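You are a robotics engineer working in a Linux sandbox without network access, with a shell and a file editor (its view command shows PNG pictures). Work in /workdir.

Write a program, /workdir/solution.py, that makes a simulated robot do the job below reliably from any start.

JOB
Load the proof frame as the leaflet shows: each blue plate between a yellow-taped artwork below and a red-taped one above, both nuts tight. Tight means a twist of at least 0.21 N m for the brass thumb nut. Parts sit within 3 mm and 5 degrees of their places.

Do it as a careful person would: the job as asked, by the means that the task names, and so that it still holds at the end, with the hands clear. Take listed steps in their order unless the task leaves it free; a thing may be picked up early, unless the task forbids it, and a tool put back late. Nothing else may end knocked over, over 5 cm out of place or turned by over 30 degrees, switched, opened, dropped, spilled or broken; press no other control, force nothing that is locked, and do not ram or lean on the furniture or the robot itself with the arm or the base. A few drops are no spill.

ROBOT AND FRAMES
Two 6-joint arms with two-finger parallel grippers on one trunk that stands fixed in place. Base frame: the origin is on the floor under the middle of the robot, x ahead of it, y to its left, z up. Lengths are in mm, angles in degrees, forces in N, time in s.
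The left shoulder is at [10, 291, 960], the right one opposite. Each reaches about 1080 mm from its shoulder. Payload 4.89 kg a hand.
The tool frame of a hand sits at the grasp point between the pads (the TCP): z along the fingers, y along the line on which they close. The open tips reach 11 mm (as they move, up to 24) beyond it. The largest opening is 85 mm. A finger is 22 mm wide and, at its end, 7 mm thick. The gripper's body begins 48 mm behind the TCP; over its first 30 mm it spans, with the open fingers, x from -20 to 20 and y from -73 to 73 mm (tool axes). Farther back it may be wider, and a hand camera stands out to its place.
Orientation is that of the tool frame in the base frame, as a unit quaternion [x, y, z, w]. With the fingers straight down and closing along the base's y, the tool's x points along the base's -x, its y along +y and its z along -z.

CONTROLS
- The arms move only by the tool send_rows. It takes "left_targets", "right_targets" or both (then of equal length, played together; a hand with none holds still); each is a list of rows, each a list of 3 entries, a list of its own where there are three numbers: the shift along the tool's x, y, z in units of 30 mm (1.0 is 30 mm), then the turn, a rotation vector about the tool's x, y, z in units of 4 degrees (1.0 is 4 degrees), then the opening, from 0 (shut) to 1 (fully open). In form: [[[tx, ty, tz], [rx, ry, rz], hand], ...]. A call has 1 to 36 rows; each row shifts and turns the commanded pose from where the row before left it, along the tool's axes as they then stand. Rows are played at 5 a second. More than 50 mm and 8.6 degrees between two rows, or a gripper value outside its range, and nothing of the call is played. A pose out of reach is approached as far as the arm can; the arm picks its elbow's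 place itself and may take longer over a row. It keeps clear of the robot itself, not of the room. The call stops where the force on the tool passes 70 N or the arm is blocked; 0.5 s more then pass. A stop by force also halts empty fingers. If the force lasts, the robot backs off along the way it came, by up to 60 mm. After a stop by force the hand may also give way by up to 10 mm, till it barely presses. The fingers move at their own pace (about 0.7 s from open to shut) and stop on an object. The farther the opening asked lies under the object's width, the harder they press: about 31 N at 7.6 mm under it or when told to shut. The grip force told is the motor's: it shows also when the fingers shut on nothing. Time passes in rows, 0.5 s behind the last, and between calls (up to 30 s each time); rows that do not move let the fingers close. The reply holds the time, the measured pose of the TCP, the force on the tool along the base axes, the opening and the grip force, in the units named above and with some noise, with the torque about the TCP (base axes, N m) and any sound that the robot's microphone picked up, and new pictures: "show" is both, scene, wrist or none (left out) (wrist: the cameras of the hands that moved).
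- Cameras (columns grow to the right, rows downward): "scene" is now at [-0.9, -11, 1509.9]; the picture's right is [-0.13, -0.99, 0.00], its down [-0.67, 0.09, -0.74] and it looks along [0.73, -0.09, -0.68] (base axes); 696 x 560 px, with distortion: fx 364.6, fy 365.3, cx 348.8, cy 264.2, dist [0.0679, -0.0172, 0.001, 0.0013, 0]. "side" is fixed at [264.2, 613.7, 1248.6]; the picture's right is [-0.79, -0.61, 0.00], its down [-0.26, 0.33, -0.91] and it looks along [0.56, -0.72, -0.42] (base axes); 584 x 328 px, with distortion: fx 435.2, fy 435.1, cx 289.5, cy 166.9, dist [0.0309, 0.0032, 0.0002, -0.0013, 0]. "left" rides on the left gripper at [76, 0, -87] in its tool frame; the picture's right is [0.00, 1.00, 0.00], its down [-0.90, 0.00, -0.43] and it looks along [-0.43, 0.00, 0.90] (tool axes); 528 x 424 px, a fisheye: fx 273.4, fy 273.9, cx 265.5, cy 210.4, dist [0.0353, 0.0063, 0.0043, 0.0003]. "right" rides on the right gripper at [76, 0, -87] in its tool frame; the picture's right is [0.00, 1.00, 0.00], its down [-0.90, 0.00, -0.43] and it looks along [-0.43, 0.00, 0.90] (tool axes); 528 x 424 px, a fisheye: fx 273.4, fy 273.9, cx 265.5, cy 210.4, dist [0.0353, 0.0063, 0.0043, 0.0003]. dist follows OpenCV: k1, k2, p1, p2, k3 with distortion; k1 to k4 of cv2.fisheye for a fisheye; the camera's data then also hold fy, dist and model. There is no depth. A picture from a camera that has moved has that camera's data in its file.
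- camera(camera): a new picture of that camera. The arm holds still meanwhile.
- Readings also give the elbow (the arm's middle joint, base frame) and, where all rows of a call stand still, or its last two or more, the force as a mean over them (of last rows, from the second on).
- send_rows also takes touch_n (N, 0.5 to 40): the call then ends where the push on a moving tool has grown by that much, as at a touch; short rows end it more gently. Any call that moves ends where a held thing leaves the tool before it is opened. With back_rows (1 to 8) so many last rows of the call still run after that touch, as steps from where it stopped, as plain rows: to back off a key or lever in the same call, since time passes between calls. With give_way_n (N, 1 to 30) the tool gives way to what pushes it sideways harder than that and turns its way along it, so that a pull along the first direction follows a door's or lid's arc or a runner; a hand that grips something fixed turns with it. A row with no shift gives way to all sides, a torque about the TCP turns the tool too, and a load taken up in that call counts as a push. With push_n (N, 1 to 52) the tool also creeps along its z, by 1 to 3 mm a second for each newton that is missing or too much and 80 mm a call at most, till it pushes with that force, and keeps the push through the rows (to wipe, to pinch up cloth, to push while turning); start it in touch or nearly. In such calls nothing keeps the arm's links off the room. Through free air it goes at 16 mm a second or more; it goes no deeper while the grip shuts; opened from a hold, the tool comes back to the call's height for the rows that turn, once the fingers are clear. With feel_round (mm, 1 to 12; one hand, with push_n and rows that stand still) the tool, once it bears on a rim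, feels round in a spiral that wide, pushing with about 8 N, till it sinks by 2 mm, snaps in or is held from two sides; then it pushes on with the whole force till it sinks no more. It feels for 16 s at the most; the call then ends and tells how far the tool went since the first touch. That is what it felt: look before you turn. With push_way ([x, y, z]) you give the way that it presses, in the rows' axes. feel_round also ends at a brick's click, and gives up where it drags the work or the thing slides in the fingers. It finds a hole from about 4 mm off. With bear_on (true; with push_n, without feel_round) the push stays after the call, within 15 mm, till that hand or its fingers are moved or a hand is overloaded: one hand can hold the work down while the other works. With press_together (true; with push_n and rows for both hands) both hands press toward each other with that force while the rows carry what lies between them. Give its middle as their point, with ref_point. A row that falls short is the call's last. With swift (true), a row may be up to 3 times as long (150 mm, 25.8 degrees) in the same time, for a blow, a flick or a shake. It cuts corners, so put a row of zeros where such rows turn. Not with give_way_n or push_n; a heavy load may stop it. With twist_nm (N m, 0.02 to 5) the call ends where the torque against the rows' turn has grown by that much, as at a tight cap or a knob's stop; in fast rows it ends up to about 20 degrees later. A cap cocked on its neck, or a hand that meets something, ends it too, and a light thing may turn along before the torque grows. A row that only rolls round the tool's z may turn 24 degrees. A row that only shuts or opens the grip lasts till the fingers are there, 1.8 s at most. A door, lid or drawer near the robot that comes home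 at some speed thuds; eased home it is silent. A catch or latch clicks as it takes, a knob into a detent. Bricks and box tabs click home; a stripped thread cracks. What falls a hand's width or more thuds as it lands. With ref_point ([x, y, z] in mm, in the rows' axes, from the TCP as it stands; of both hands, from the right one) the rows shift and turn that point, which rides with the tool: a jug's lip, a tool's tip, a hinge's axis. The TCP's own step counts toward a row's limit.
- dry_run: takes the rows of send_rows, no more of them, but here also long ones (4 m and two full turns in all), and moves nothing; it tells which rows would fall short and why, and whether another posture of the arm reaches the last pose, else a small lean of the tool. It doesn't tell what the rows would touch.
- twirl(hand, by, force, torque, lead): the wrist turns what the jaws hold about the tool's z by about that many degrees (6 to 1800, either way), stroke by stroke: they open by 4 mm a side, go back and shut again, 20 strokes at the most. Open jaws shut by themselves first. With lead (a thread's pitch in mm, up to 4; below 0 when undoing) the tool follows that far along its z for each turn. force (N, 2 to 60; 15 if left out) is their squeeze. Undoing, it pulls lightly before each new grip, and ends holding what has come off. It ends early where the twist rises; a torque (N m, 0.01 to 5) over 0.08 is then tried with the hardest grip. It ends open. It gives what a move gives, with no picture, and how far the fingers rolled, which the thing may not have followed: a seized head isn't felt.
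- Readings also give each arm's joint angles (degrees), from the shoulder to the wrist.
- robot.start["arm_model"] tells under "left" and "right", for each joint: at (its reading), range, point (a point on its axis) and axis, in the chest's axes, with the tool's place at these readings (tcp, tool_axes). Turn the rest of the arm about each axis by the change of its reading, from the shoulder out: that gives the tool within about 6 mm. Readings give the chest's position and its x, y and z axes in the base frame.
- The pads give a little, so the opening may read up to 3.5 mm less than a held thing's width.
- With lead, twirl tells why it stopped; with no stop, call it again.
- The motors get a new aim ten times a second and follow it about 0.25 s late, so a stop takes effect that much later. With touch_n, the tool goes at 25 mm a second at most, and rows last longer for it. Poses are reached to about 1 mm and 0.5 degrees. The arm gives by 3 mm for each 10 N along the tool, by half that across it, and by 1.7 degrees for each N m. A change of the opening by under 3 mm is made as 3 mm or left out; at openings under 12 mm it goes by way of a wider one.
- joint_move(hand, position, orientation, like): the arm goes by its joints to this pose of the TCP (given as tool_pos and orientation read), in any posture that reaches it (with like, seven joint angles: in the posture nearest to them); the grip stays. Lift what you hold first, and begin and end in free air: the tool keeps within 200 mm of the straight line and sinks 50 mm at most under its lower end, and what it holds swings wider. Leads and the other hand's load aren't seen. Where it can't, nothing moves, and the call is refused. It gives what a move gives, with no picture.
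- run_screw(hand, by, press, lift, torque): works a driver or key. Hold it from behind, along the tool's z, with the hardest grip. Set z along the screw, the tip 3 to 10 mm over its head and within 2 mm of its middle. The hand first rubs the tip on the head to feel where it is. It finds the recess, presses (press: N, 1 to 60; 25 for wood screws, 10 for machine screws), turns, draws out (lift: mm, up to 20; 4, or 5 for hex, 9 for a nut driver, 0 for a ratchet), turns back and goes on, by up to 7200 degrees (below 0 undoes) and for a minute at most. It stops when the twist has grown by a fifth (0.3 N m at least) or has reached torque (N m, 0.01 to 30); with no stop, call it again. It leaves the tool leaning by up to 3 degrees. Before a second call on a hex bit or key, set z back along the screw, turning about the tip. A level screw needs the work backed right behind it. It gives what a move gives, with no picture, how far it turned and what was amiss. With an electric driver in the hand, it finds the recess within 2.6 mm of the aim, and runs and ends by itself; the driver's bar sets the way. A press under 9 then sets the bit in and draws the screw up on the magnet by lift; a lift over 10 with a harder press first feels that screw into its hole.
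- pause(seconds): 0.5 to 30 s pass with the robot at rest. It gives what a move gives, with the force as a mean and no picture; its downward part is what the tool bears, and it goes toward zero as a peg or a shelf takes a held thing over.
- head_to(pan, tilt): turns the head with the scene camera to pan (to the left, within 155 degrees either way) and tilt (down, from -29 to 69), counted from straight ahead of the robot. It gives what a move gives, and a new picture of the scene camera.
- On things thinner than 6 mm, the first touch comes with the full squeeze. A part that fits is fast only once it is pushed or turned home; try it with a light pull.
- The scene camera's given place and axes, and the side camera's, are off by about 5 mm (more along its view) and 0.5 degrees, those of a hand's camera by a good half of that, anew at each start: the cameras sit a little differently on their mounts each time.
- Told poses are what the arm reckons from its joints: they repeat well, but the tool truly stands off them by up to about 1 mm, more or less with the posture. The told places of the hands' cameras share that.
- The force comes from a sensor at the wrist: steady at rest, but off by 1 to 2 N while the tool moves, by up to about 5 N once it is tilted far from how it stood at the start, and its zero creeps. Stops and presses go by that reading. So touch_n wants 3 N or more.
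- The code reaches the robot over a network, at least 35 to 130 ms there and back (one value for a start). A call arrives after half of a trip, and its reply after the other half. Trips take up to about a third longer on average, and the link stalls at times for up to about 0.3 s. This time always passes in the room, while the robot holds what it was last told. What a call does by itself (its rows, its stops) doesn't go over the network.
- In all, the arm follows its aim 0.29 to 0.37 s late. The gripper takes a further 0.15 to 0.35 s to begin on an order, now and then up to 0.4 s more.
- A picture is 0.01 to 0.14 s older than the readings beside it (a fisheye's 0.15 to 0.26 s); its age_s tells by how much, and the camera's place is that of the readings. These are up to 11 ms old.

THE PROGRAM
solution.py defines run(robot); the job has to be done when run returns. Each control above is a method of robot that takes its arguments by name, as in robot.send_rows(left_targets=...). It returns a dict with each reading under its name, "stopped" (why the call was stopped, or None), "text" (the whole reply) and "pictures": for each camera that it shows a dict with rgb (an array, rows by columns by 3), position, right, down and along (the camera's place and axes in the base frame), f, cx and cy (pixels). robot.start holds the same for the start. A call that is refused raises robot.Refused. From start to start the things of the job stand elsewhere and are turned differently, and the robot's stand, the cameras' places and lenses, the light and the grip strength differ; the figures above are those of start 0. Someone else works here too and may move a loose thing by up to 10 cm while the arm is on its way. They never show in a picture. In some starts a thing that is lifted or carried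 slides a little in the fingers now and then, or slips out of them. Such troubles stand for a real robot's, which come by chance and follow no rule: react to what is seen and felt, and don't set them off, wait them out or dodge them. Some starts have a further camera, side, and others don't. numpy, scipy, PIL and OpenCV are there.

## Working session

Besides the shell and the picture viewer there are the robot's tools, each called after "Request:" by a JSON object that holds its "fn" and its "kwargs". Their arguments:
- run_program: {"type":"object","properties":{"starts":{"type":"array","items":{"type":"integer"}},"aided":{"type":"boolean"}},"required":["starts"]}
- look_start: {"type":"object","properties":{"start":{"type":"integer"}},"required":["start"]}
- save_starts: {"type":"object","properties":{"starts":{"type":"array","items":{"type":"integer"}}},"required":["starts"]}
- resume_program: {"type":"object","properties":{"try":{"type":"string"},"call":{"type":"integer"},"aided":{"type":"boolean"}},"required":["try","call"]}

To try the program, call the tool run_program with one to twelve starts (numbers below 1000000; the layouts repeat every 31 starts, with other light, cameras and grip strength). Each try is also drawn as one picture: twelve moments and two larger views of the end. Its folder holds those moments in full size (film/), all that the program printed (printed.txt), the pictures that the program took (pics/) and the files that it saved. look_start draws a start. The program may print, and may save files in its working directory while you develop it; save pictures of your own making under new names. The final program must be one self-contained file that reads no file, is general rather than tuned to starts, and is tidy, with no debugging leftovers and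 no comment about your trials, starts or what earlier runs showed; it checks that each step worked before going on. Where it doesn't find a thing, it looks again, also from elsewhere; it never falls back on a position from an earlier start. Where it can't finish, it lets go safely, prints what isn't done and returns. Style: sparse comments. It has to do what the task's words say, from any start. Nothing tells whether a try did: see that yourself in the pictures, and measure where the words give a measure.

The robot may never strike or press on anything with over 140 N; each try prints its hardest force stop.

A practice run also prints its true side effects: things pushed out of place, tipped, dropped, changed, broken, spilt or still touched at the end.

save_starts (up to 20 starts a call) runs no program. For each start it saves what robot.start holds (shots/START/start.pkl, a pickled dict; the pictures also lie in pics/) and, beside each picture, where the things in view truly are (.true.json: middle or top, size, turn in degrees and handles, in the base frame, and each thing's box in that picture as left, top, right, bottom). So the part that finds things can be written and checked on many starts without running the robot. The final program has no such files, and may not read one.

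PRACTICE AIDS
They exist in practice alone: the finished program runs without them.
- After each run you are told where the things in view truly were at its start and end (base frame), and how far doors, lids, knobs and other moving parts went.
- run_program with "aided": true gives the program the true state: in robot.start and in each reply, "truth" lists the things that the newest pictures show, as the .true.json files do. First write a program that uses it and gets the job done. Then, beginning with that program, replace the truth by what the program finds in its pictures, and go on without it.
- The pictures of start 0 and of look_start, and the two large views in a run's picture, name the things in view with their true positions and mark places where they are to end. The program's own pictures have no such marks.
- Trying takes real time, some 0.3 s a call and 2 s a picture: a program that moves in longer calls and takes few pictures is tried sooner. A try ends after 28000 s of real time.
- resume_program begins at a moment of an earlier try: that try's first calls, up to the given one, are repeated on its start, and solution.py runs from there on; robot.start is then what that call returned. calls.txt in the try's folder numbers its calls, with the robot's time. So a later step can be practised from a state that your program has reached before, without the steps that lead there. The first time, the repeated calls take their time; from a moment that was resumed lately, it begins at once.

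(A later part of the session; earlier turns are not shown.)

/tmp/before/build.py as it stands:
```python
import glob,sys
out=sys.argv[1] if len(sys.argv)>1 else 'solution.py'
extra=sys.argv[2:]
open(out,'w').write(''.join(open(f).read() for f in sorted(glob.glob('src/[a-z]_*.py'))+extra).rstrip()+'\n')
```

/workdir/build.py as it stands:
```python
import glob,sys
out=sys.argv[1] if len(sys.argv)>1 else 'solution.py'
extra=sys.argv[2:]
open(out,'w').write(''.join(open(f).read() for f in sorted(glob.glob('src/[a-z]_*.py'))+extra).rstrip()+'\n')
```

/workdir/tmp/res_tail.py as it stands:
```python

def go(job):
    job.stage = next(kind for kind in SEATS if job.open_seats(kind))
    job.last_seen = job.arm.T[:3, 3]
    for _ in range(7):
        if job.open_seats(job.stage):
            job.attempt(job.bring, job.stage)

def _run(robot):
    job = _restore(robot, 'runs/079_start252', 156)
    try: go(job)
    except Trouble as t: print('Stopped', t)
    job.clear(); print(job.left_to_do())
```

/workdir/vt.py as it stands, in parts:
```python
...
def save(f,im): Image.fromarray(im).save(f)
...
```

View /workdir/runs/084_start387/film.png

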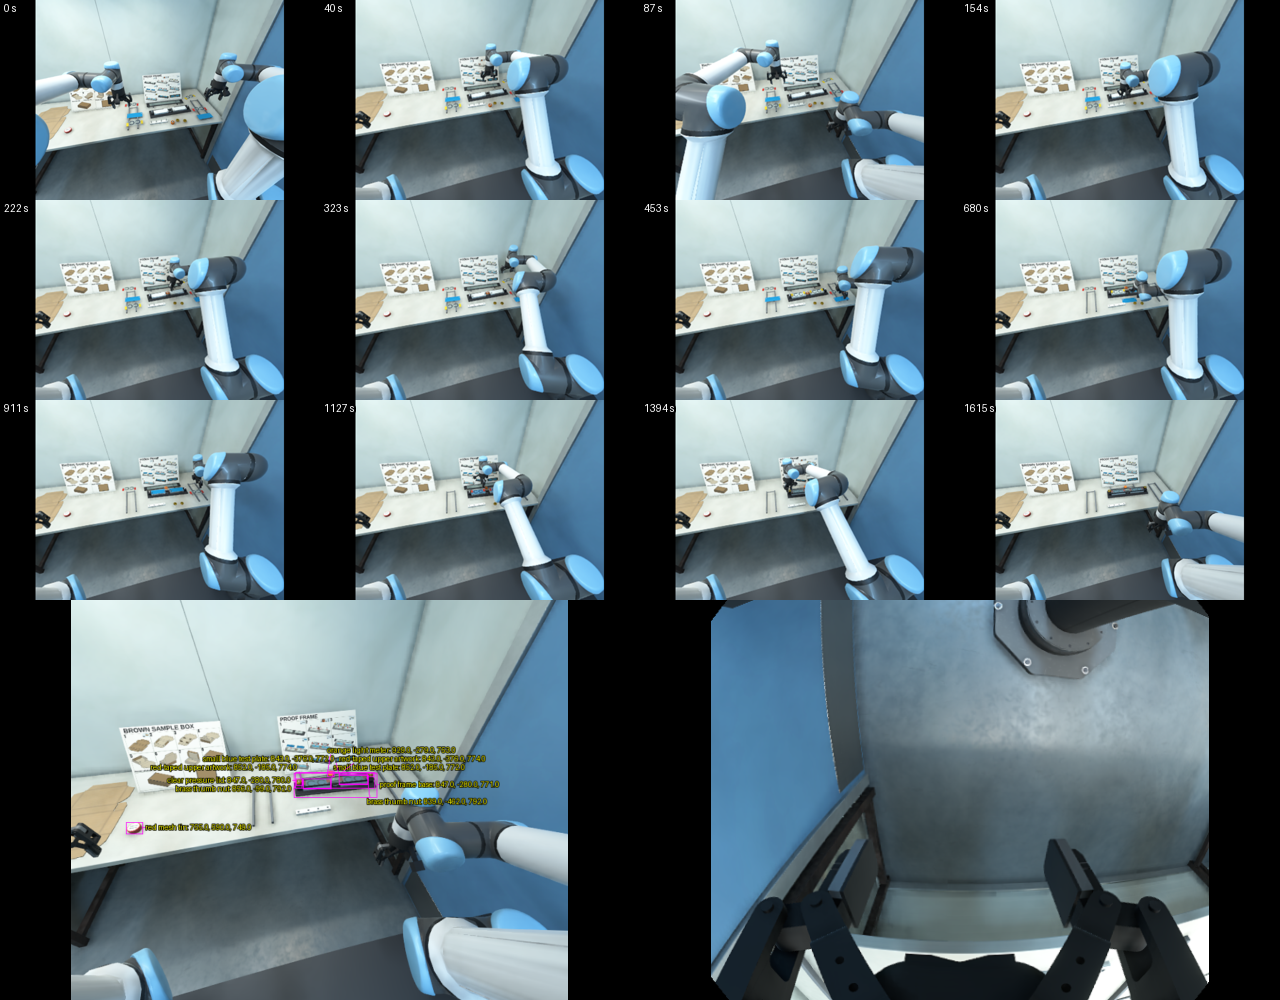

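```bash
cd /workdir; sed -n 36,130p runs/084_start387/calls.txt | awk '{printf "%s:%s:%s ", $1,$2,$4}'; echo; ls runs/084_start387/pics/*.png | xargs -n1 basename | sed 's/.png//' | tr '\n' ' '; echo; echo;  sed -n 36,230p runs/084_start383/calls.txt | awk '{printf "%s:%s:%s ", $1,$2,substr($4,1,3)}'; echo; ls runs/084_start383/pics/*.png | xargs -n1 basename | sed 's/.png//' | tr '\n' ' '; cat dbg.py; cat res.py
```

```text
36:86.8:camera 37:92.4:send_rows 38:92.5:camera 39:105.1:send_rows 40:107.7:send_rows 41:109.2:send_rows 42:109.3:camera 43:114.8:send_rows 44:115.8:send_rows 45:118.5:send_rows 46:121.0:send_rows 47:123.5:send_rows 48:125.3:send_rows 49:126.7:send_rows 50:126.8:camera 51:128.3:send_rows 52:133.7:send_rows 53:133.8:camera 54:135.4:send_rows 55:139.5:send_rows 56:141.7:send_rows 57:143.4:send_rows 58:143.5:camera 59:154.3:send_rows 60:154.4:camera 61:162.0:send_rows 62:164.3:send_rows 63:166.9:send_rows 64:169.1:send_rows 65:170.9:send_rows 66:172.3:send_rows 67:172.4:camera 68:173.7:send_rows 69:179.5:send_rows 70:179.6:camera 71:181.2:send_rows 72:184.1:send_rows 73:191.2:send_rows 74:193.6:send_rows 75:195.2:send_rows 76:195.3:camera 77:201.4:send_rows 78:201.6:camera 79:205.3:send_rows 80:207.6:send_rows 81:210.3:send_rows 82:212.7:send_rows 83:214.5:send_rows 84:215.9:send_rows 85:216.1:camera 86:217.5:send_rows 87:222.3:send_rows 88:222.5:camera 89:224.1:send_rows 90:228.5:send_rows 91:230.7:send_rows 92:232.3:send_rows 93:232.4:camera 94:237.4:send_rows 95:237.5:camera 96:240.8:send_rows 97:243.1:send_rows 98:245.7:send_rows 99:248.1:send_rows 100:249.9:send_rows 101:251.3:send_rows 102:251.5:camera 103:252.9:send_rows 104:256.0:send_rows 105:256.1:camera 106:257.8:send_rows 107:262.1:send_rows 108:264.3:send_rows 109:265.9:send_rows 110:266.1:camera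 111:276.1:send_rows 112:276.2:camera 113:284.8:send_rows 114:287.1:send_rows 115:289.7:send_rows 116:292.1:send_rows 117:293.9:send_rows 118:295.3:send_rows 119:295.5:camera 120:297.0:send_rows 121:302.2:send_rows 122:302.4:camera 123:304.0:send_rows 124:308.4:send_rows 125:310.6:send_rows 126:312.2:send_rows 127:312.3:camera 128:322.5:send_rows 129:322.6:camera 130:331.2:send_rows 
000_left 000_right 000_scene 000_side 004_scene 006_right 009_right 011_right 014_right 016_right 019_right 021_right 024_right 026_right 029_right 034_left 036_left 039_left 041_left 044_left 047_left 050_left 055_right 065_right 069_right 076_right 079_right 087_right 091_right 099_right 101_right 109_right 113_right 118_right 121_right 129_right 132_right 138_right 140_right 148_right 152_right 157_right 160_right 170_right 180_right 186_right 191_right 195_right 203_right 209_right 214_right 217_right 226_right 230_right 236_right 239_right 248_right 254_right 256_right 259_right 261_right 263_right 265_right 275_right 277_right 279_right 289_right 291_right 293_right 303_right 305_right 307_right 317_right 327_right 336_right 346_right 355_right 363_right 367_right 369_right 375_right 379_right 387_right 391_right 396_right 400_left 409_left 419_left 428_right 437_right 442_right 447_right 449_right 451_right 459_right 463_right 469_right 472_right 480_right 483_right 489_right 492_right 500_right 503_right 508_right 510_right 528_right 530_right 548_right 

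36:84.1:cam 37:89.6:sen 38:89.7:cam 39:100.7:sen 40:103.1:sen 41:104.5:sen 42:104.6:cam 43:107.4:sen 44:108.4:sen 45:111.0:sen 46:113.5:sen 47:115.9:sen 48:117.6:sen 49:119.0:sen 50:119.0:cam 51:120.5:sen 52:126.2:sen 53:126.3:cam 54:128.0:sen 55:132.2:sen 56:134.2:sen 57:135.7:sen 58:135.8:cam 59:147.2:sen 60:147.3:cam 61:155.2:sen 62:157.4:sen 63:160.0:sen 64:162.3:sen 65:164.1:sen 66:165.5:sen 67:165.5:cam 68:166.8:sen 69:173.0:sen 70:174.3:sen 71:174.4:cam 72:176.0:sen 73:180.3:sen 74:182.2:sen 75:183.8:sen 76:183.9:cam 77:190.8:sen 78:190.8:cam 79:194.6:sen 80:197.0:sen 81:199.6:sen 82:201.8:sen 83:203.5:sen 84:204.9:sen 85:204.9:cam 86:206.2:sen 87:211.0:sen 88:211.1:cam 89:212.6:sen 90:215.2:sen 91:221.8:sen 92:224.0:sen 93:225.8:sen 94:225.8:cam 95:231.1:sen 96:231.3:cam 97:236.0:sen 98:238.3:sen 99:240.9:sen 100:243.0:sen 101:244.8:sen 102:246.2:sen 103:246.2:cam 104:247.7:sen 105:250.6:sen 106:250.7:cam 107:252.2:sen 108:256.6:sen 109:258.8:sen 110:260.4:sen 111:260.5:cam 112:268.2:sen 113:268.3:cam 114:277.2:sen 115:279.4:sen 116:282.0:sen 117:284.3:sen 118:286.1:sen 119:287.4:sen 120:287.5:cam 121:288.9:sen 122:294.4:sen 123:296.6:sen 124:297.5:sen 125:301.3:sen 126:301.3:cam 127:304.4:sen 128:304.5:cam 129:309.1:sen 130:309.1:cam 131:312.1:sen 132:312.2:cam 133:316.9:sen 134:317.0:cam 135:322.1:sen 136:324.1:sen 137:324.1:cam 138:327.1:sen 139:328.1:sen 140:331.2:sen 141:333.8:sen 142:336.1:sen 143:341.2:sen 144:342.9:sen 145:344.7:sen 146:346.1:sen 147:346.1:cam 148:348.2:sen 149:350.2:sen 150:351.2:sen 151:355.5:sen 152:355.6:cam 153:359.3:sen 154:359.4:cam 155:378.7:sen 156:380.6:sen 157:380.7:cam 158:383.8:sen 159:384.7:sen 160:387.9:sen 161:390.4:sen 162:392.6:sen 163:397.9:sen 164:399.6:sen 165:401.4:sen 166:402.7:sen 167:402.8:cam 168:404.6:sen 169:408.0:sen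 170:409.6:sen 171:409.7:cam 172:411.5:sen 173:415.7:sen 174:417.9:sen 175:419.4:sen 176:419.6:cam 177:426.8:sen 178:428.4:sen 179:428.4:cam 180:434.2:sen 181:435.2:sen 182:438.0:sen 183:440.6:sen 184:442.9:sen 185:444.7:sen 186:446.1:sen 187:446.1:cam 188:447.9:sen 189:450.8:sen 190:452.7:sen 191:452.8:cam 192:454.6:sen 193:457.2:sen 194:466.1:sen 195:467.0:sen 196:468.4:sen 197:468.5:cam 198:470.8:sen 199:475.1:sen 200:477.2:sen 201:478.8:sen 202:478.8:cam 203:480.8:sen 204:483.8:sen 205:485.5:sen 206:485.6:cam 207:487.5:sen 208:488.5:sen 209:491.4:sen 210:493.9:sen 211:496.2:sen 212:498.0:sen 213:499.4:sen 214:499.4:cam 215:501.4:sen 216:503.5:sen 217:504.5:sen 218:508.4:sen 219:508.5:cam 220:512.4:sen 221:512.5:cam 222:525.1:sen 223:525.2:cam 224:536.1:sen 225:536.1:cam 226:539.9:sen 227:540.0:cam 228:546.4:sen 229:546.7:cam 230:554.5:sen 
000_left 000_right 000_scene 000_side 004_scene 006_right 009_right 011_right 014_right 016_right 019_right 021_right 024_right 026_right 029_right 034_left 036_left 039_left 041_left 044_left 047_left 050_left 055_right 065_right 069_right 076_right 079_right 088_right 093_right 099_right 101_right 109_right 113_right 120_right 122_right 130_right 134_right 139_right 142_right 150_right 157_right 159_right 161_right 163_right 165_right 169_right 180_right 185_right 188_right 192_right 203_right 207_right 212_right 216_right 224_right 229_right 235_right 241_right 245_right 253_right 259_right 261_right 263_right 266_right 268_right 270_right 280_right 289_right 299_right 310_right 312_right 315_right 324_right 328_right 330_right 338_right 340_right 343_right 351_right 356_right 361_right 364_right 372_right 376_right 382_right 385_left 395_left 404_left 413_left 421_left 425_left 430_left 434_right 436_right 443_right 447_right 453_right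 456_right 466_right 468_right 471_right 479_right 482_right 487_right 490_right 499_right 502_right 507_right 509_right 531_right 534_right 556_right 

import time as _time, traceback as _tb, pickle as _pk
np.set_printoptions(precision=1, suppress=True, linewidth=200)
_LOG = []
_N = {'calls': 0, 'pics': 0, 'clock': 0}
def log(*a):
    line = f"[{_N['calls']} p{_N['pics']} {_N['clock']:.0f}s] " + ' '.join(str(x) for x in a)
    open('log.txt', 'a').write(line + '\n')
def _p(T): return f"{T[:3,3]} y{yaw_of(T):.1f} t{tilt_of(T):.1f}"
def _t(T):
    y, l = yaw_and_lean(T); return f"{T[:3,3]} y{y:.0f} l{l}"
class _Robot:
    def __init__(s, r): s.r = r; s.start = r.start; s.Refused = r.Refused
    def __getattr__(s, name):
        def call(**kw):
            rep = getattr(s.r, name)(**kw); _N['calls'] += 1; _N['clock'] = rep.get('clock', _N['clock'])
            _N['pics'] += len(rep.get('pictures') or {})
            if rep.get('pictures'): _N['truth'] = rep.get('truth')
            opts = {k: v for k, v in kw.items() if 'targets' not in k and k != 'push_way'}
            if rep.get('stopped') or name == 'twirl':
                h = kw.get('hand') or ('left' if 'left_targets' in kw else 'right')
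                log('   ', name, opts, rep[h + '_tool_pos'], 'F', rep[h + '_force'], 'op', rep[h + '_opening'], str(rep.get('stopped'))[:110], rep.get('fingers rolled', ''))
            extra = [l for l in rep.get('text', '').split('\n') if any(w in l.lower() for w in ('sound', 'heard', 'thud', 'short', 'reach'))]
            if extra: log('    TEXT', extra)
            return rep
        return call
def _wrap(cls, name, after=None, before=None):
    f = getattr(cls, name)
    def g(self, *a, **k):
        if before: log(before(self, *a, **k))
        r = f(self, *a, **k)
        if after:
            s = after(self, r, *a, **k)
            if s: log(s)
        return r
    setattr(cls, name, g)
_refit = refit
_QUIET = [0]
def refit(views, kind, T, reaches=(8, 4, 2)):
    r = _refit(views, kind, T, reaches)
    if not _QUIET[0]:
        d = inverse(T) @ r[0]; log('  refit', kind, _p(r[0]), 'd', d[:3, 3], turn_vector(d[:3, :3]), round(r[1], 2))
    return r
_find = find
def find(view, kind, *a, **k):
    _QUIET[0] += 1; r = _find(view, kind, *a, **k); _QUIET[0] -= 1
    if r and (_N['calls'] > 45 or kind in ('base', 'lid', 'holder')): log('  find', kind, [f'{_p(T)} s{s:.2f}' for T, s in r])
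    return r
_wrap(Bench, 'calibrate', lambda s, r: f'calibrated {s.arm.hand} {s.arm.mount[:3,3]} base {_p(s.base.T)}')
_wrap(Bench, 'survey', lambda s, r: 'survey ' + '; '.join(f'{t.kind} {_p(t.T)}' for t in s.fixtures + s.loose if t.kind != 'pin'))
_wrap(Bench, 'check_base', lambda s, r, *v: f'  base {r} {_p(s.base.T)}')
_wrap(Bench, 'find_base', lambda s, r: f'  find_base {_p(s.base.T)}')
_wrap(Bench, 'sweep', None, lambda s, *a: f'SWEEP {a}')
_wrap(Job, 'plan', lambda s, g, t, seat: 'NO PLAN' if not g else f'PUSH{"-DRAG" * bool(g.presses)} {t.kind} {_p(t.T)} -> {g.hand} {_t(g.tools[0])} goal {_p(g.goal)}' if isinstance(g, Push) else f'plan {t.kind} {_p(t.T)} -> {g.hand} c{g.cost:.0f} {_t(g.tool)} o{g.opening:.0f} hold{g.hold[:3,3]} goal {_p(g.goal)} end {_t(g.goal @ g.hold)}')
_wrap(Bench, 'look_round', lambda s, r, t: f'  look_round {t.kind} {r} {middle_of(t)} axis {t.T[:3,2]*10}')
_wrap(Bench, 'count_pins', lambda s, r: f'  count_pins {len(s.known("pin"))}')
_locate = locate
def locate(*a):
    r = _locate(*a); log('  locate', a[1], _p(r[0]), round(r[1], 2)); return r
_likeliest = likeliest
def likeliest(*a):
    r = _likeliest(*a); log('  likeliest', a[1], [(g[0].round().tolist(), g[1].round(1).tolist()) for g in r]); return r
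_wrap(Job, 'take', lambda s, r, t, seat: f'  took {t.kind} op {s.arm.opening} hold {s.arm.hold[:3,3]}')
_wrap(Job, 'set_aside', None, lambda s, *a: 'SET ASIDE')
_wrap(Job, 'recover', None, lambda s, *a: 'RECOVER')
def _ins(s, r, seat, g):
    if not s.arm.held: return
    e = inverse(g.goal) @ s.arm.carried(); return f'  insert {r} err {e[:3,3]} {turn_vector(e[:3,:3])}'
_wrap(Job, 'insert', _ins)
_wrap(Job, 'lies_right', lambda s, r, t, seat: f'  lies_right {t.kind} {r} {(inverse(s.base.T @ seat) @ t.T)[:3,3]}')
_wrap(Job, 'wrench', lambda s, r, T, tw: f'  wrench {tw} {r} z {s.arm.T[2,3]:.1f}')
_wrap(Job, 'nut_gap', lambda s, r, seat: f'  nut gap {r:.1f}')
def _lk(s, v):
    with open('views.pkl', 'ab') as f: _pk.dump((_N['pics'], s.hand, s.T, s.mount, s.opening, s.held and s.held.kind, s.hold), f)
_wrap(Arm, 'look', _lk)
def _save(s, step, *a):
    th = lambda t: (t.kind, t.T)
    st = dict(call=_N['calls'], hand=s.arm.hand, arms={h: (a.mount, a.level, a.asked) for h, a in s.arms.items()}, base=s.base.T, fixtures=[th(t) for t in s.fixtures],
              loose=[th(t) for t in s.loose], seated=s.seated, tight=s.tight, wall=s.wall, front=s.front, looks=[(h, v.tool) for h, v in s.lookouts])
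    with open('states.pkl', 'ab') as f: _pk.dump(st, f)
    return f'== {step.__name__} {a[0] if isinstance(a[0], str) else a[0][:3, 3]}'
_wrap(Job, 'attempt', None, _save)
def _restore(robot, folder, call):
    with open(f'/workdir/{folder}/states.pkl', 'rb') as f:
        st = _pk.load(f)
        while st['call'] != call: st = _pk.load(f)
    robot.start['pictures'] = {h: robot.r.camera(camera=h)['pictures'][h] for h in HANDS}
    j = Job(robot); _N['calls'] = call + 2; _N['pics'] = 2
    for h, a in j.arms.items(): a.mount, a.level, a.asked = st['arms'][h]
    j.arm = j.arms[st['hand']]; j.base = Thing('base', st['base'])
    j.fixtures, j.loose = ([Thing(*t) for t in st[k]] for k in ('fixtures', 'loose'))
    j.holder = [t for t in j.fixtures if t.kind == 'holder'][0]
    j.seated, j.tight, j.wall, j.front = st['seated'], st['tight'], st['wall'], st['front']
    import types
    j.lookouts = [(h, types.SimpleNamespace(tool=T)) for h, T in st.get('looks', [])]
    j.last_seen = j.base.T[:3, 3]
    return j
_T = Trouble.__init__
def _ti(self, *a): log('TROUBLE', *a); _T(self, *a)
Trouble.__init__ = _ti
_run = run
def run(robot):
    t0 = _time.time()
    try: _run(_Robot(robot))
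    except Exception: log(_tb.format_exc()); raise
    finally: log('end', round(_time.time() - t0), 'cpu', round(_time.process_time()))
_play = Arm.play
def _pl(s, poses, openings=None, **o):
    if s.opening is not None and not s.held and o.get('touch_n') in (5, 3) and not getattr(s, '_in', 0): s._f0 = s.force; s._in = 1
    r = _play(s, poses, openings, **o)
    if o.get('touch_n') == 12 and s.held: log('  weight', s.held.kind, (getattr(s, '_f0', s.force) - s.force).round(2)[2]); s._in = 0
    return r
Arm.play = _pl
"""python res.py runs/X call [script.py]: builds a solution that goes on from a saved state; script defines go(job)"""
import sys, subprocess
body = open(sys.argv[3]).read() if len(sys.argv) > 3 else 'def go(job):\n    job.load()\n'
open('tmp/res_tail.py', 'w').write('\n' + body + f"""
def _run(robot):
    job = _restore(robot, {sys.argv[1]!r}, {int(sys.argv[2])})
    try: go(job)
    except Trouble as t: print('Stopped', t)
    job.clear(); print(job.left_to_do())
""")
subprocess.run([sys.executable, 'build.py', 'solution.py', 'dbg.py', 'tmp/res_tail.py'])
```

```bash
cd /workdir && cat > tmp/mm.py <<'E'
import sys,glob
from PIL import Image,ImageDraw
run=sys.argv[1]; cols=int(sys.argv[2]); s=float(sys.argv[3]); ns=sys.argv[4:]
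ims=[]
for n in ns:
    f=glob.glob(f'runs/{run}/pics/{int(n):03d}_*.png')[0]
    im=Image.open(f).convert('RGB'); im=im.resize((int(im.width*s),int(im.height*s)),Image.LANCZOS)
    ImageDraw.Draw(im).text((20,8),str(n),fill=(255,0,0),font_size=20); ims.append(im)
w,h=ims[0].size
M=Image.new('RGB',(w*cols,h*((len(ims)+cols-1)//cols)))
for i,im in enumerate(ims): M.paste(im,((i%cols)*w,(i//cols)*h))
M.save('tmp/m.png')
E
python tmp/mm.py 084_start387 5 .7 76 79 113 138 157 160 170 191 195 214 217 236 239 254 256 261 265 279 307 346
```

```text
(no output)
```

View /workdir/tmp/m.png

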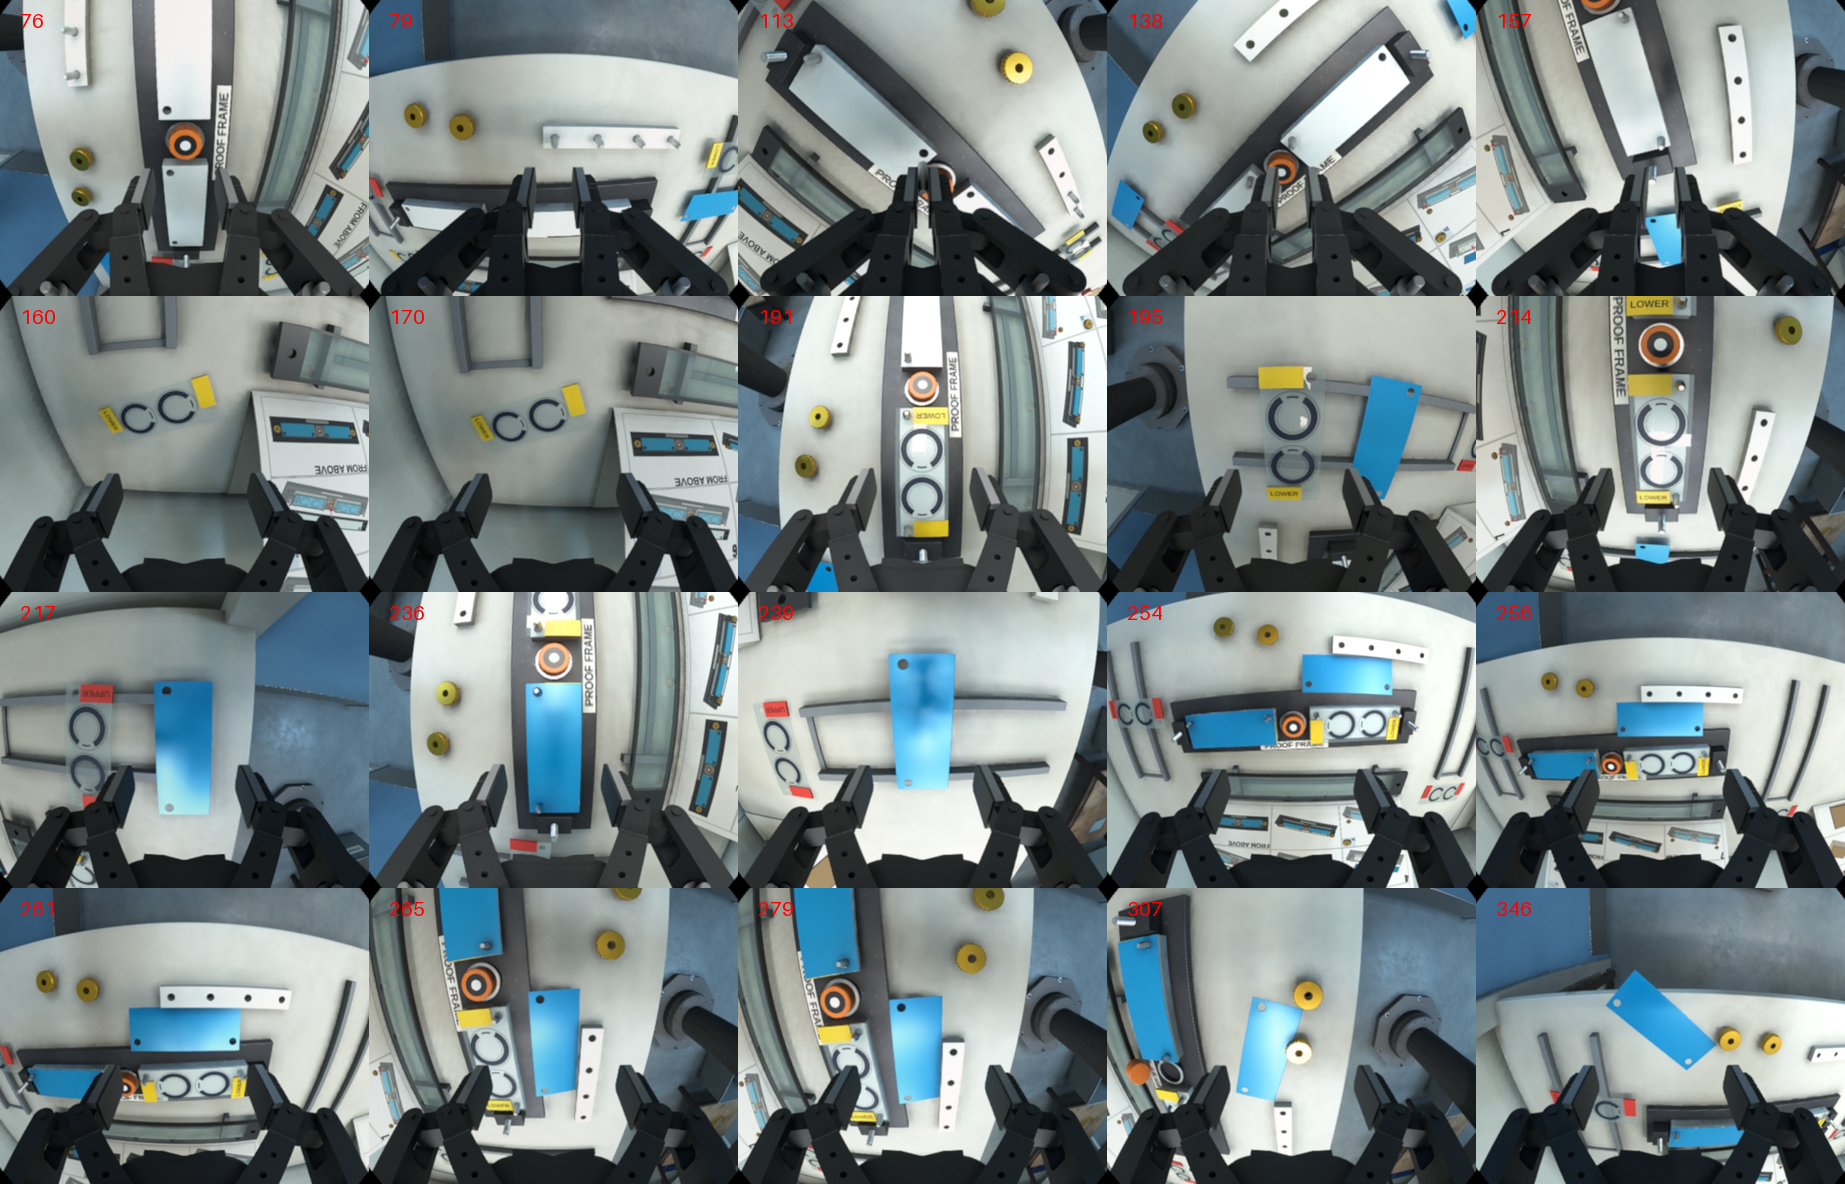

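```bash
cd /workdir && python tmp/mm.py 084_start387 4 .85 263 265 275 277 279 289 291 293 303 305 307 317; sed -n 196,275p runs/084_start387/calls.txt | awk '{printf "%s:%s:%s ", $1,$2,substr($4,1,3)}'; echo; cat src/e_plan.py
```

```text
196:481.1:sen 197:482.7:sen 198:482.8:cam 199:491.1:sen 200:492.8:sen 201:493.0:cam 202:496.3:sen 203:497.3:sen 204:500.2:sen 205:502.8:sen 206:505.2:sen 207:507.0:sen 208:508.4:sen 209:508.5:cam 210:510.5:sen 211:515.2:sen 212:517.6:sen 213:518.6:sen 214:520.8:sen 215:521.0:cam 216:524.0:sen 217:524.1:cam 218:539.2:sen 219:539.3:cam 220:551.7:sen 221:551.9:cam 222:555.7:sen 223:555.9:cam 224:562.3:sen 225:562.4:cam 226:587.5:sen 227:590.3:sen 228:592.7:sen 229:594.6:sen 230:597.0:sen 231:598.0:sen 232:599.0:sen 233:601.0:sen 234:601.2:cam 235:605.0:sen 236:605.1:cam 237:611.6:sen 238:611.7:cam 239:625.5:sen 240:628.2:sen 241:630.6:sen 242:632.5:sen 243:638.1:sen 244:639.1:sen 245:640.3:sen 246:643.0:sen 247:643.1:cam 248:647.0:sen 249:647.1:cam 250:653.5:sen 251:653.6:cam 252:680.4:sen 253:683.5:sen 254:685.9:sen 255:688.2:sen 256:692.8:sen 257:693.8:sen 258:695.0:sen 259:697.8:sen 260:697.9:cam 261:701.8:sen 262:701.9:cam 263:708.4:sen 264:708.6:cam 265:734.4:sen 266:737.4:sen 267:739.8:sen 268:742.0:sen 269:745.2:sen 270:746.2:sen 271:747.5:sen 272:749.5:sen 273:749.6:cam 274:760.8:sen 275:763.8:sen 


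# ---------------------------------------------------------------- choosing grasps

# For sheets and for the lid: where along their length they may be taken, and the tips' heights above their underside.
PLACES = (-58, -45, -30, -15, -7, 0, 7, 15, 30, 45, 58), (-8, 0, 8)
TIP_HEIGHTS = (-6, -3, -1, .6), (-4, -1, 3.5)
# For round parts: where along their axis they may be pinched, and where on the pads (sideways, and in from the tip).
PINCHES = {'pin': (25, 17, 8), 'meter': (17, 10.5, 6), 'nut': (10, 7.5)}
PAD_SPOTS = [(0, 6), (0, 4), (0, 2.5), (-4, 3.5), (4, 3.5), (-8, 2.7), (8, 2.7), (-9.3, 4), (9.3, 4)]
LEANS = np.unique(np.outer((-1, 1), (0, 2, 4, 6, 9, 12, 16, 20, 25, 30, 35, 40, 45, 50, 55)))
MOST_LEAN = 62.
CLEAR_LIFT = 35.
MARGIN = 2
CAMERA = np.array(list(itertools.product((35, 100), (-22, 22), (-120, -72))), float)
Grasp = collections.namedtuple('Grasp', 'cost hand tool hold opening goal')


def block_points(blocks):
    """Points all over the blocks' faces."""
    points = []
    for corners in blocks:
        cube = corners.reshape(2, 2, 2, 3)
        counts = [int(norm(np.diff(cube, axis=axis)).max() / 8) + 2 for axis in range(3)]
        grid = np.einsum('ia,jb,kc,abcd->ijkd', *(np.linspace([1, 0], [0, 1], n) for n in counts), cube)
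        skin = np.ones(counts, bool)
        skin[1:-1, 1:-1, 1:-1] = False
        points.append(grid[skin])
    return np.vstack(points)


@functools.cache
def gripper_points(opening):
    return block_points(gripper_blocks(opening) + [CAMERA])


@functools.cache
def extremes(opening):
    """The corners of the hand, as homogeneous points."""
    return np.array([(*p, 1) for block in gripper_blocks(opening) + [CAMERA] for p in block])


def top_points(thing):
    """Points on the upper faces of a thing, the highest last."""
    points = []
    for x0, x1, y0, y1, _, z in SOLID[thing.kind]:
        slices = z if tilt_of(thing.T) < 1 else np.arange(0, z + .1, .7) if thing.kind in ROUND else (0, z)
        P = np.stack(np.meshgrid(np.arange(x0, x1 + .1, .7), np.arange(y0, y1 + .1, .7), slices), -1).reshape(-1, 3)
        P = apply(thing.T, P[norm(P[:, :2]) <= x1] if thing.kind in ROUND else P)
        points.append(P[np.argsort(P[:, 2])])
    return points


def underside(thing):
    return thing.blocks()[0][:, 2].min()


def covers(upper, thing):
    """Whether a flat part lies over a thing."""
    if upper is thing or upper.kind in ROUND:
        return False
    T = face_up(upper.kind, upper.T)
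    P = apply(inverse(T), block_points(thing.blocks()))
    gaps = -P[:, 2:] / max(T[2, 2], .1)
    above = np.abs(P + gaps * T[2, :3])[:, :2] < np.divide(SIZE[upper.kind][:2], 2) + 1
    return (above & (gaps > 2)).all(1).any()


def gap_between(thing, other):
    return cdist(*(block_points(t.blocks())[:, :2] for t in (thing, other))).min()


class Relief:
    """The heights of things on a millimetre grid, widened by a tight and by a roomy margin."""

    def __init__(self, things, level, front=0, margin=MARGIN):
        self.level, self.margin = level, margin
        top = np.zeros((1400, 1800), np.float32)
        top[int(max(front, 0)):] = level - 1.6
        for P in itertools.chain(*map(top_points, things)):
            cells = self.cells(P)
            top[cells] = np.maximum(top[cells], P[:, 2])
        self.tight, self.roomy = (cv2.dilate(top, cv2.getStructuringElement(cv2.MORPH_ELLIPSE, (2 * r + 1,) * 2))
                                  for r in (margin, 7))

    @staticmethod
    def cells(P):
        return tuple(np.clip(P[:, :2] + [.5, 1000.5], 0, [1399, 1799]).astype(int).T)

    def crowding(self, tool, opening, width):
        """The cost of having the hand here, with the jaws anywhere from width to opening."""
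        P = apply(tool, np.vstack([gripper_points(round(opening)), gripper_points(round(width))]))
        cells = self.cells(P)
        if (P[:, 2] - self.tight[cells]).min() < self.margin - 1 or apply(tool, CAMERA)[:, 2].min() < self.level + 8:
            return np.inf
        return 15. * ((P[:, 2] - self.roomy[cells]).min() < 1)

    def guesses(self, kind, centre, extent, step=2.):
        """Middles and axes of a round part for all the ways in which it might rest around centre."""
        _, width, height = SIZE[kind]
        ranges = (np.arange(c - e, c + e + .1, step) for c, e in zip(centre, np.broadcast_to(extent, 2)))
        places = np.stack(np.meshgrid(*ranges, 0), -1).reshape(-1, 3)

        def floor(offset):
            return np.maximum(self.tight[self.cells(places + offset)], self.level)

        def guess(z, axis):
            return np.stack([np.c_[places[:, :2], z], np.broadcast_to(axis, places.shape)], 1)

        guesses = [guess(floor(0) + height / 2, axis) for axis in [UP] + [-UP] * (kind != 'pin')]
        for yaw in range(0, 180, 10):
            axis = turn([0, 0, yaw])[0]
            low, high = (floor(s * height * axis) for s in (-.45, .45))
            pitch = np.arcsin(np.clip((high - low) / height, -1, 1))
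            leaning = np.outer(np.cos(pitch), axis) + np.outer(np.sin(pitch), UP)
            guesses += [guess(floor(0) + width / 2, axis), guess((low + high + width) / 2, leaning)[np.abs(pitch) > .1]]
        return np.vstack(guesses)

    def lift_to_clear(self, P):
        return (np.maximum(self.roomy[self.cells(P)], self.level + RAIL_TOP) - P[:, 2]).max()

    def bears(self, thing):
        """Whether the thing's place is free."""
        return all(self.roomy[self.cells(P)].max() < underside(thing) + 2 for P in top_points(thing))

    def leaves_free(self, thing):
        return self.tight[self.cells(block_points(thing.blocks()))].max() < self.level


def strain(hand, tools, wall, margin=3):
    """The cost of these tool poses for the arm, infinite where it can't take them."""
    spare = np.minimum(spare_reach(hand, tools), spare_reach(hand, tools, CLEAR_LIFT))
    roll = np.abs(np.degrees(np.arctan2(-tools[..., 1, 0], -tools[..., 0, 0])))
    lean = np.degrees(np.arccos(np.clip(-tools[..., 2, 2], -1, 1)))
    possible = ((spare > margin) & (wrist_of(tools)[..., 1] > wall) & (roll < 135)
                & (lean < MOST_LEAN) & (tools[..., 0, 2] > -.62))
    return np.where(possible, .04 * roll + .15 * np.maximum(20 - spare, 0) + 1.5 * np.maximum(lean - 50, 0), np.inf)


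def combinations(*ranges):
    return (a.ravel().astype(float) for a in np.meshgrid(*ranges))


def poses(positions, rotations):
    T = np.tile(np.eye(4), (len(positions), 1, 1))
    T[:, :3, :3], T[:, :3, 3] = rotations, positions
    return T


def euler(axes, *angles):
    return Rotation.from_euler(axes, np.stack(angles, -1), degrees=True).as_matrix()


def lean_cost(lean, R):
    """Leaning costs more with the camera on the low side."""
    return np.abs(lean) * np.where(R[:, 2, 0] < -.01, 1.3, 1)


def grasps(thing, level, front, margin=MARGIN):
    """Ways to take a thing: tool poses, the same in the thing's frame once gripped, openings and costs."""
    if thing.kind in ROUND:
        return round_grasps(thing, level)
    return [np.concatenate(parts) for parts in zip(edge_grasps(thing, level, front, margin), face_grasps(thing))]


def round_grasps(thing, level):
    kind, T = thing.kind, thing.T
    _, width, height = SIZE[kind]
    axis = T[:3, 2]
    heading = np.degrees(np.arctan2(axis[1], axis[0])) * (tilt_of(T) > 1)
    lies = abs(axis[2]) < .1
    yaws = [*range(0, 360, 15)] + [side + skew for side in (90, 270) for skew in (-22, -7, 7, 22) if lies]
    yaw, lean, spot, pinch, play = combinations(yaws, LEANS, range(len(PAD_SPOTS)), PINCHES[kind], (17, 9))
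    x, depth = np.array(PAD_SPOTS)[spot.astype(int)].T
    R = euler('ZY', heading + yaw, lean) @ DOWN
    closing = R[:, :, 1]
    # A pin that has rolled against a wall is taken by its ends, with the jaws closing along the wall.
    askew = norm(np.cross(closing, axis))
    by_ends = lies & (askew < (.55 if kind == 'pin' else .1)) & (pinch == height / 2)
    offset = x - by_ends * np.sign(x) * np.maximum(askew * height / 2 - 2, 0)
    span = np.where(by_ends, height, width)
    middle = T[:3, 3] + np.outer(pinch, axis)
    tools = poses(middle - R[:, :, 0] * offset[:, None] - R[:, :, 2] * (tip_length(span) - depth)[:, None], R)

    # Closing jaws square the part up.
    z = np.where(by_ends[:, None], axis, axis - closing * (closing @ axis)[:, None]) + 1e-9 * UP
    z /= norm(z)[:, None]
    y = np.where(by_ends[:, None], T[:3, 1], closing)
    gripped = poses(middle - z * pinch[:, None], np.stack([np.cross(y, z), y, z], 2))

    corner = middle[:, 2] + depth * R[:, 2, 2] - 11 * np.abs(R[:, 2, 0]) - offset * R[:, 2, 0]
    keep = np.where(by_ends, askew * np.abs(lean) < 3, (askew > .98) & (np.abs(x) < 9)) & (corner > level - .5)
    cost = (lean_cost(lean, R) + 2 * (6 - depth) + 1.8 * np.abs(x) + 6 * (play < 10) + by_ends * (30 + 60 * askew)
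            + 2 * (pinch != PINCHES[kind][0]))
    return tools[keep], np.linalg.inv(gripped[keep]) @ tools[keep], (span + play)[keep], cost[keep]


def edge_grasps(thing, level, front, margin):
    kind, T = thing.kind, face_up(thing.kind, thing.T)
    _, width, height = SIZE[kind]
    roll = np.degrees(np.arctan2(T[2, 1], T[2, 2]))
    skews, places, plays = (-25, -12, 0, 12, 25), PLACES[kind == 'lid'], (14, 7)
    if kind == 'lid':
        skews, leans, askew, plays = (0,), np.arange(-33, 34, 3), 25, (14, 7, 4)
    elif T[2, 3] < level + 2:
        skews, leans, askew = (0,), np.zeros(1), 10
    else:
        leans, askew = np.arange(-32, 33, 4), 10 if T[2, 3] - abs(T[2, 1]) * width / 2 < level + 3 else 20
    leans = leans[(np.abs(leans - roll) < askew) & (np.abs(leans - roll / 2) < abs(roll) / 2 + 10)]
    flip, skew, lean, along, side, depth, play = combinations((0, 180), skews, leans, places, LEANS[2:-2],
                                                              TIP_HEIGHTS[kind == 'lid'], plays)
    sense, mismatch = np.cos(np.radians(flip)), roll - lean
    R = euler('ZXY', yaw_of(T) + flip + skew, lean * sense, side) @ DOWN

    span = width * np.cos(np.radians(mismatch)) + height * np.abs(np.sin(np.radians(mismatch)))
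    tip = tip_length(span)
    fingers = np.outer(span, (-.5, .5))
    corners = R[:, 2, 1:2] * fingers + (R[:, 2, 2] * tip - 11 * np.abs(R[:, 2, 0]))[:, None]
    middle = apply(T, np.stack([along, 0 * along, 0 * along + height / 2], 1))
    edges = middle[:, 2:] - T[2, 2] * height / 2 + T[2, 1] * np.outer(sense, (-.5, .5)) * width
    overhangs = middle[:, 0] + 40 * np.abs(R[:, 0, 1]) + 15 < front
    lowest = np.where(overhangs, 0, level) - corners.min(1) + 7 * np.abs(R[:, 2, 1])
    z = np.maximum((edges + depth[:, None] - corners).min(1), lowest)
    overlap = (edges + T[2, 2] * height - corners - z[:, None]).min(1)

    # The strip of the pads that meets the thing is centred on its middle.
    across = np.linspace(-11, 11, 23)
    deep = ((middle[:, 2] - z)[:, None] - R[:, 2, :1] * across) / R[:, 2, 2:]
    meets = deep <= np.maximum(tip, deep.min(1))[:, None]
    x, d = ((meets * a).sum(1) / meets.sum(1) for a in (across, deep))
    tools = poses(middle - R[:, :, 0] * x[:, None] - R[:, :, 2] * d[:, None], R)
    tools[:, 2, 3] = z

    # Closing jaws square up a skewed sheet, and roll the thick lid parallel to themselves if it nearly is.
    yields = (kind == 'lid') * (np.abs(mismatch) < 10) * mismatch
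    settle = turn(np.outer(yields, T[:3, 0]) - np.outer(skew, UP))
    settled = poses(middle, settle) @ poses(tools[:, :3, 3] - middle, R)

    slant = np.radians(np.abs(skew))
    openings = span / np.cos(slant) + np.where(np.abs(side) < 15, 22, 9) * np.tan(slant) + play
    cost = (lean_cost(side, R) + 2 * np.abs(lean) + 2 * np.abs(mismatch) + .4 * np.abs(along) + 1.5 * np.abs(skew)
            + 2 * (depth - depth.min(initial=0)) + 40 * (depth > -2) * (kind != 'lid')
            + 6 * (play < 10) + 20 * (play < 5) + 30 * np.maximum(2.5 - overlap, 0))
    # A skewed sheet must meet the pads' whole width, or it wedges under their tips.
    square = (skew == 0) | (overlap - 22 * np.abs(R[:, 2, 0]) > 1.8)
    # To topple over, a sheet has to hang from its upper end.
    hangs = (thing.T[2, 2] > 0) | (np.abs(side) < 35) | (along * sense * np.sign(side) >= 30)
    keep = (overlap > .8 + margin / 2) & square & hangs & (openings <= 85)
    return tools[keep], inverse(thing.T) @ settled[keep], openings[keep], cost[keep]


def face_grasps(thing):
    """Ways to stand a steeply leaning part up on its low edge and take it by its faces."""
    T, (_, width, height) = thing.T, SIZE[thing.kind]
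    rise = abs(T[2, 1]) * width / 2
    depths = (20, 13, 7) if rise > 16 else ()
    flip, along, side, depth = combinations((0, 180), PLACES[thing.kind == 'lid'], LEANS[np.abs(LEANS) <= 20], depths)
    R = euler('ZY', yaw_of(T) + flip, side) @ DOWN
    opening = np.abs(T[2, 2:0:-1]) @ (width, height) + 9
    tips = middle_of(thing) + np.outer(along, T[:3, 0]) + np.outer(rise - depth, UP)
    tools = poses(tips - R[:, :, 2] * tip_length(opening), R)
    pitch = -np.degrees(np.arcsin(T[2, 0]))
    upright = euler('ZYX', yaw_of(T), pitch, 90 * np.sign(T[2, 1])) if depths else np.eye(3)
    stood = pose(middle_of(thing) + (width / 2 - rise) * UP, upright) @ pose((0, 0, -height / 2))
    return tools, inverse(stood) @ tools, opening + 0 * side, 80 + 2 * np.abs(side) + .4 * np.abs(along) - depth


def tipped(kind, holds, goal):
    """The tool poses, relative to the goal, from which a flat part settles there once it is let go.

    The jaws stay level if they can, with the part resting on a long edge. To turn over, it stands on its end."""
    flip = inverse(goal) @ face_up(kind, goal)
    holds = flip @ holds
    x, y, z = holds[:, :3, 2].T
    roll = np.clip(np.degrees(np.arctan2(y, -z)), -65, 65)
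    angles = np.where(z[:, None] > .3, np.outer(np.sign(x), (0, 80, 0)), np.outer(roll, (-1, 0, 0)))
    pivots = np.cross(np.sign(angles), UP) * SIZE[kind] / 2
    return flip @ poses(pivots, turn(angles)) @ poses(-pivots, np.eye(3)) @ holds


# ---------------------------------------------------------------- sliding sheets over the bench

# Where a sheet may be pushed: poses on its edges, with x pointing inward.
PUSH_POINTS = [flat(x, 28, 0, -90) for x in (-58, -30, 0, 30, 58)] + [flat(70, y, 0, 180) for y in (-18, 0, 18)]
PUSH_POINTS += [flat(0, 0, 0, 180) @ point for point in PUSH_POINTS]
DRAG_SPOTS = list(itertools.product((0, -25, 25, -48, 48), (0, -16, 16)))
DRAG_SPINS = (0, .45, -.45)
RAIL_END = {'rack': 140., 'stand': 42.}
Push = collections.namedtuple('Push', 'hand tools opening goal lift presses')


def give(T, point, obstacles, step=5., radius=50.):
    """The least motion by which a sheet yields to a step of the finger without entering an obstacle, or None."""
    P = apply(inverse(T), obstacles)[:, :2]
    gaps = np.abs(P) - (70, 28)
    gap = gaps.max(1)
    near = (gap > -3) & (gap < 8)
    normals = np.vstack([(-np.sign(P) * (gaps == gap[:, None]))[near], point[:2, 0]])
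    P = np.vstack([P[near], point[:2, 3]])
    arms = (P[:, 0] * normals[:, 1] - P[:, 1] * normals[:, 0]) / radius
    E = np.vstack([normals.T, arms, np.r_[np.minimum(-gap[near], 0), step] / step])
    rest = E @ nnls(E, np.array([0, 0, 0, 1.]))[0] - (0, 0, 0, 1)
    if rest[3] > -.25:
        return None
    x, y, spin = -rest[:3] / rest[3] * step
    return T @ flat(x, y, 0, np.degrees(spin / radius))


def slides(T, obstacles):
    """The ways in which one push can slide a sheet: the point pushed and the sheet's poses."""
    obstacles = obstacles[norm(obstacles - T[:3, 3]) < 160]
    for point in PUSH_POINTS:
        way = [T]
        while len(way) < 15 and abs(wrap(yaw_of(way[-1]) - yaw_of(T))) < 40:
            way.append(give(way[-1], point, obstacles))
            if way[-1] is None:
                break
            if len(way) % 3 == 0:
                yield point, list(way)


def drags(T, spots, spins, obstacles):
    """The same for fingertips that press on one of the spots and draw the sheet along, turning it as it goes."""
    def overlap(T):
        return (np.abs(apply(inverse(T), obstacles)[:, :2]) < (71, 29)).all(1).sum()

    for heading, spin in itertools.product(range(0, 360, 30), spins):
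        way = (shifted(T, turn([0, 0, heading]) @ (length, 0, 0)) @ flat(0, 0, 0, np.clip(spin * length, -30, 30))
               for length in range(0, 121, 5))
        way = list(itertools.takewhile(lambda later: overlap(later) <= overlap(T), way))
        for count, spot in itertools.product(range(4, len(way) + 1, 2), spots):
            yield flat(*spot, 180 - yaw_of(way[count - 1])), way[:count]


@functools.cache
def pushers(lift):
    """Poses of the shut fingers at a point that they push. On the bench they lean, so that their sharp edge leads."""
    tools = []
    for lean, swing, flip in itertools.product((4, 22) if lift else (22, 30, 38, 48), (0, -20, 20, -40, 40), (0, 180)):
        tool = hand_pose((0, 0, 0), swing + flip, lean * turn([0, 0, swing])[:2, 0])
        edge = apply(tool, (11 * np.sign(-tool[2, 0]), 0, tip_length(0)))
        tools.append(shifted(tool, -edge - (1 + 7 * abs(np.sin(np.radians(swing))), 0, -lift)))
    return np.array(tools)
```

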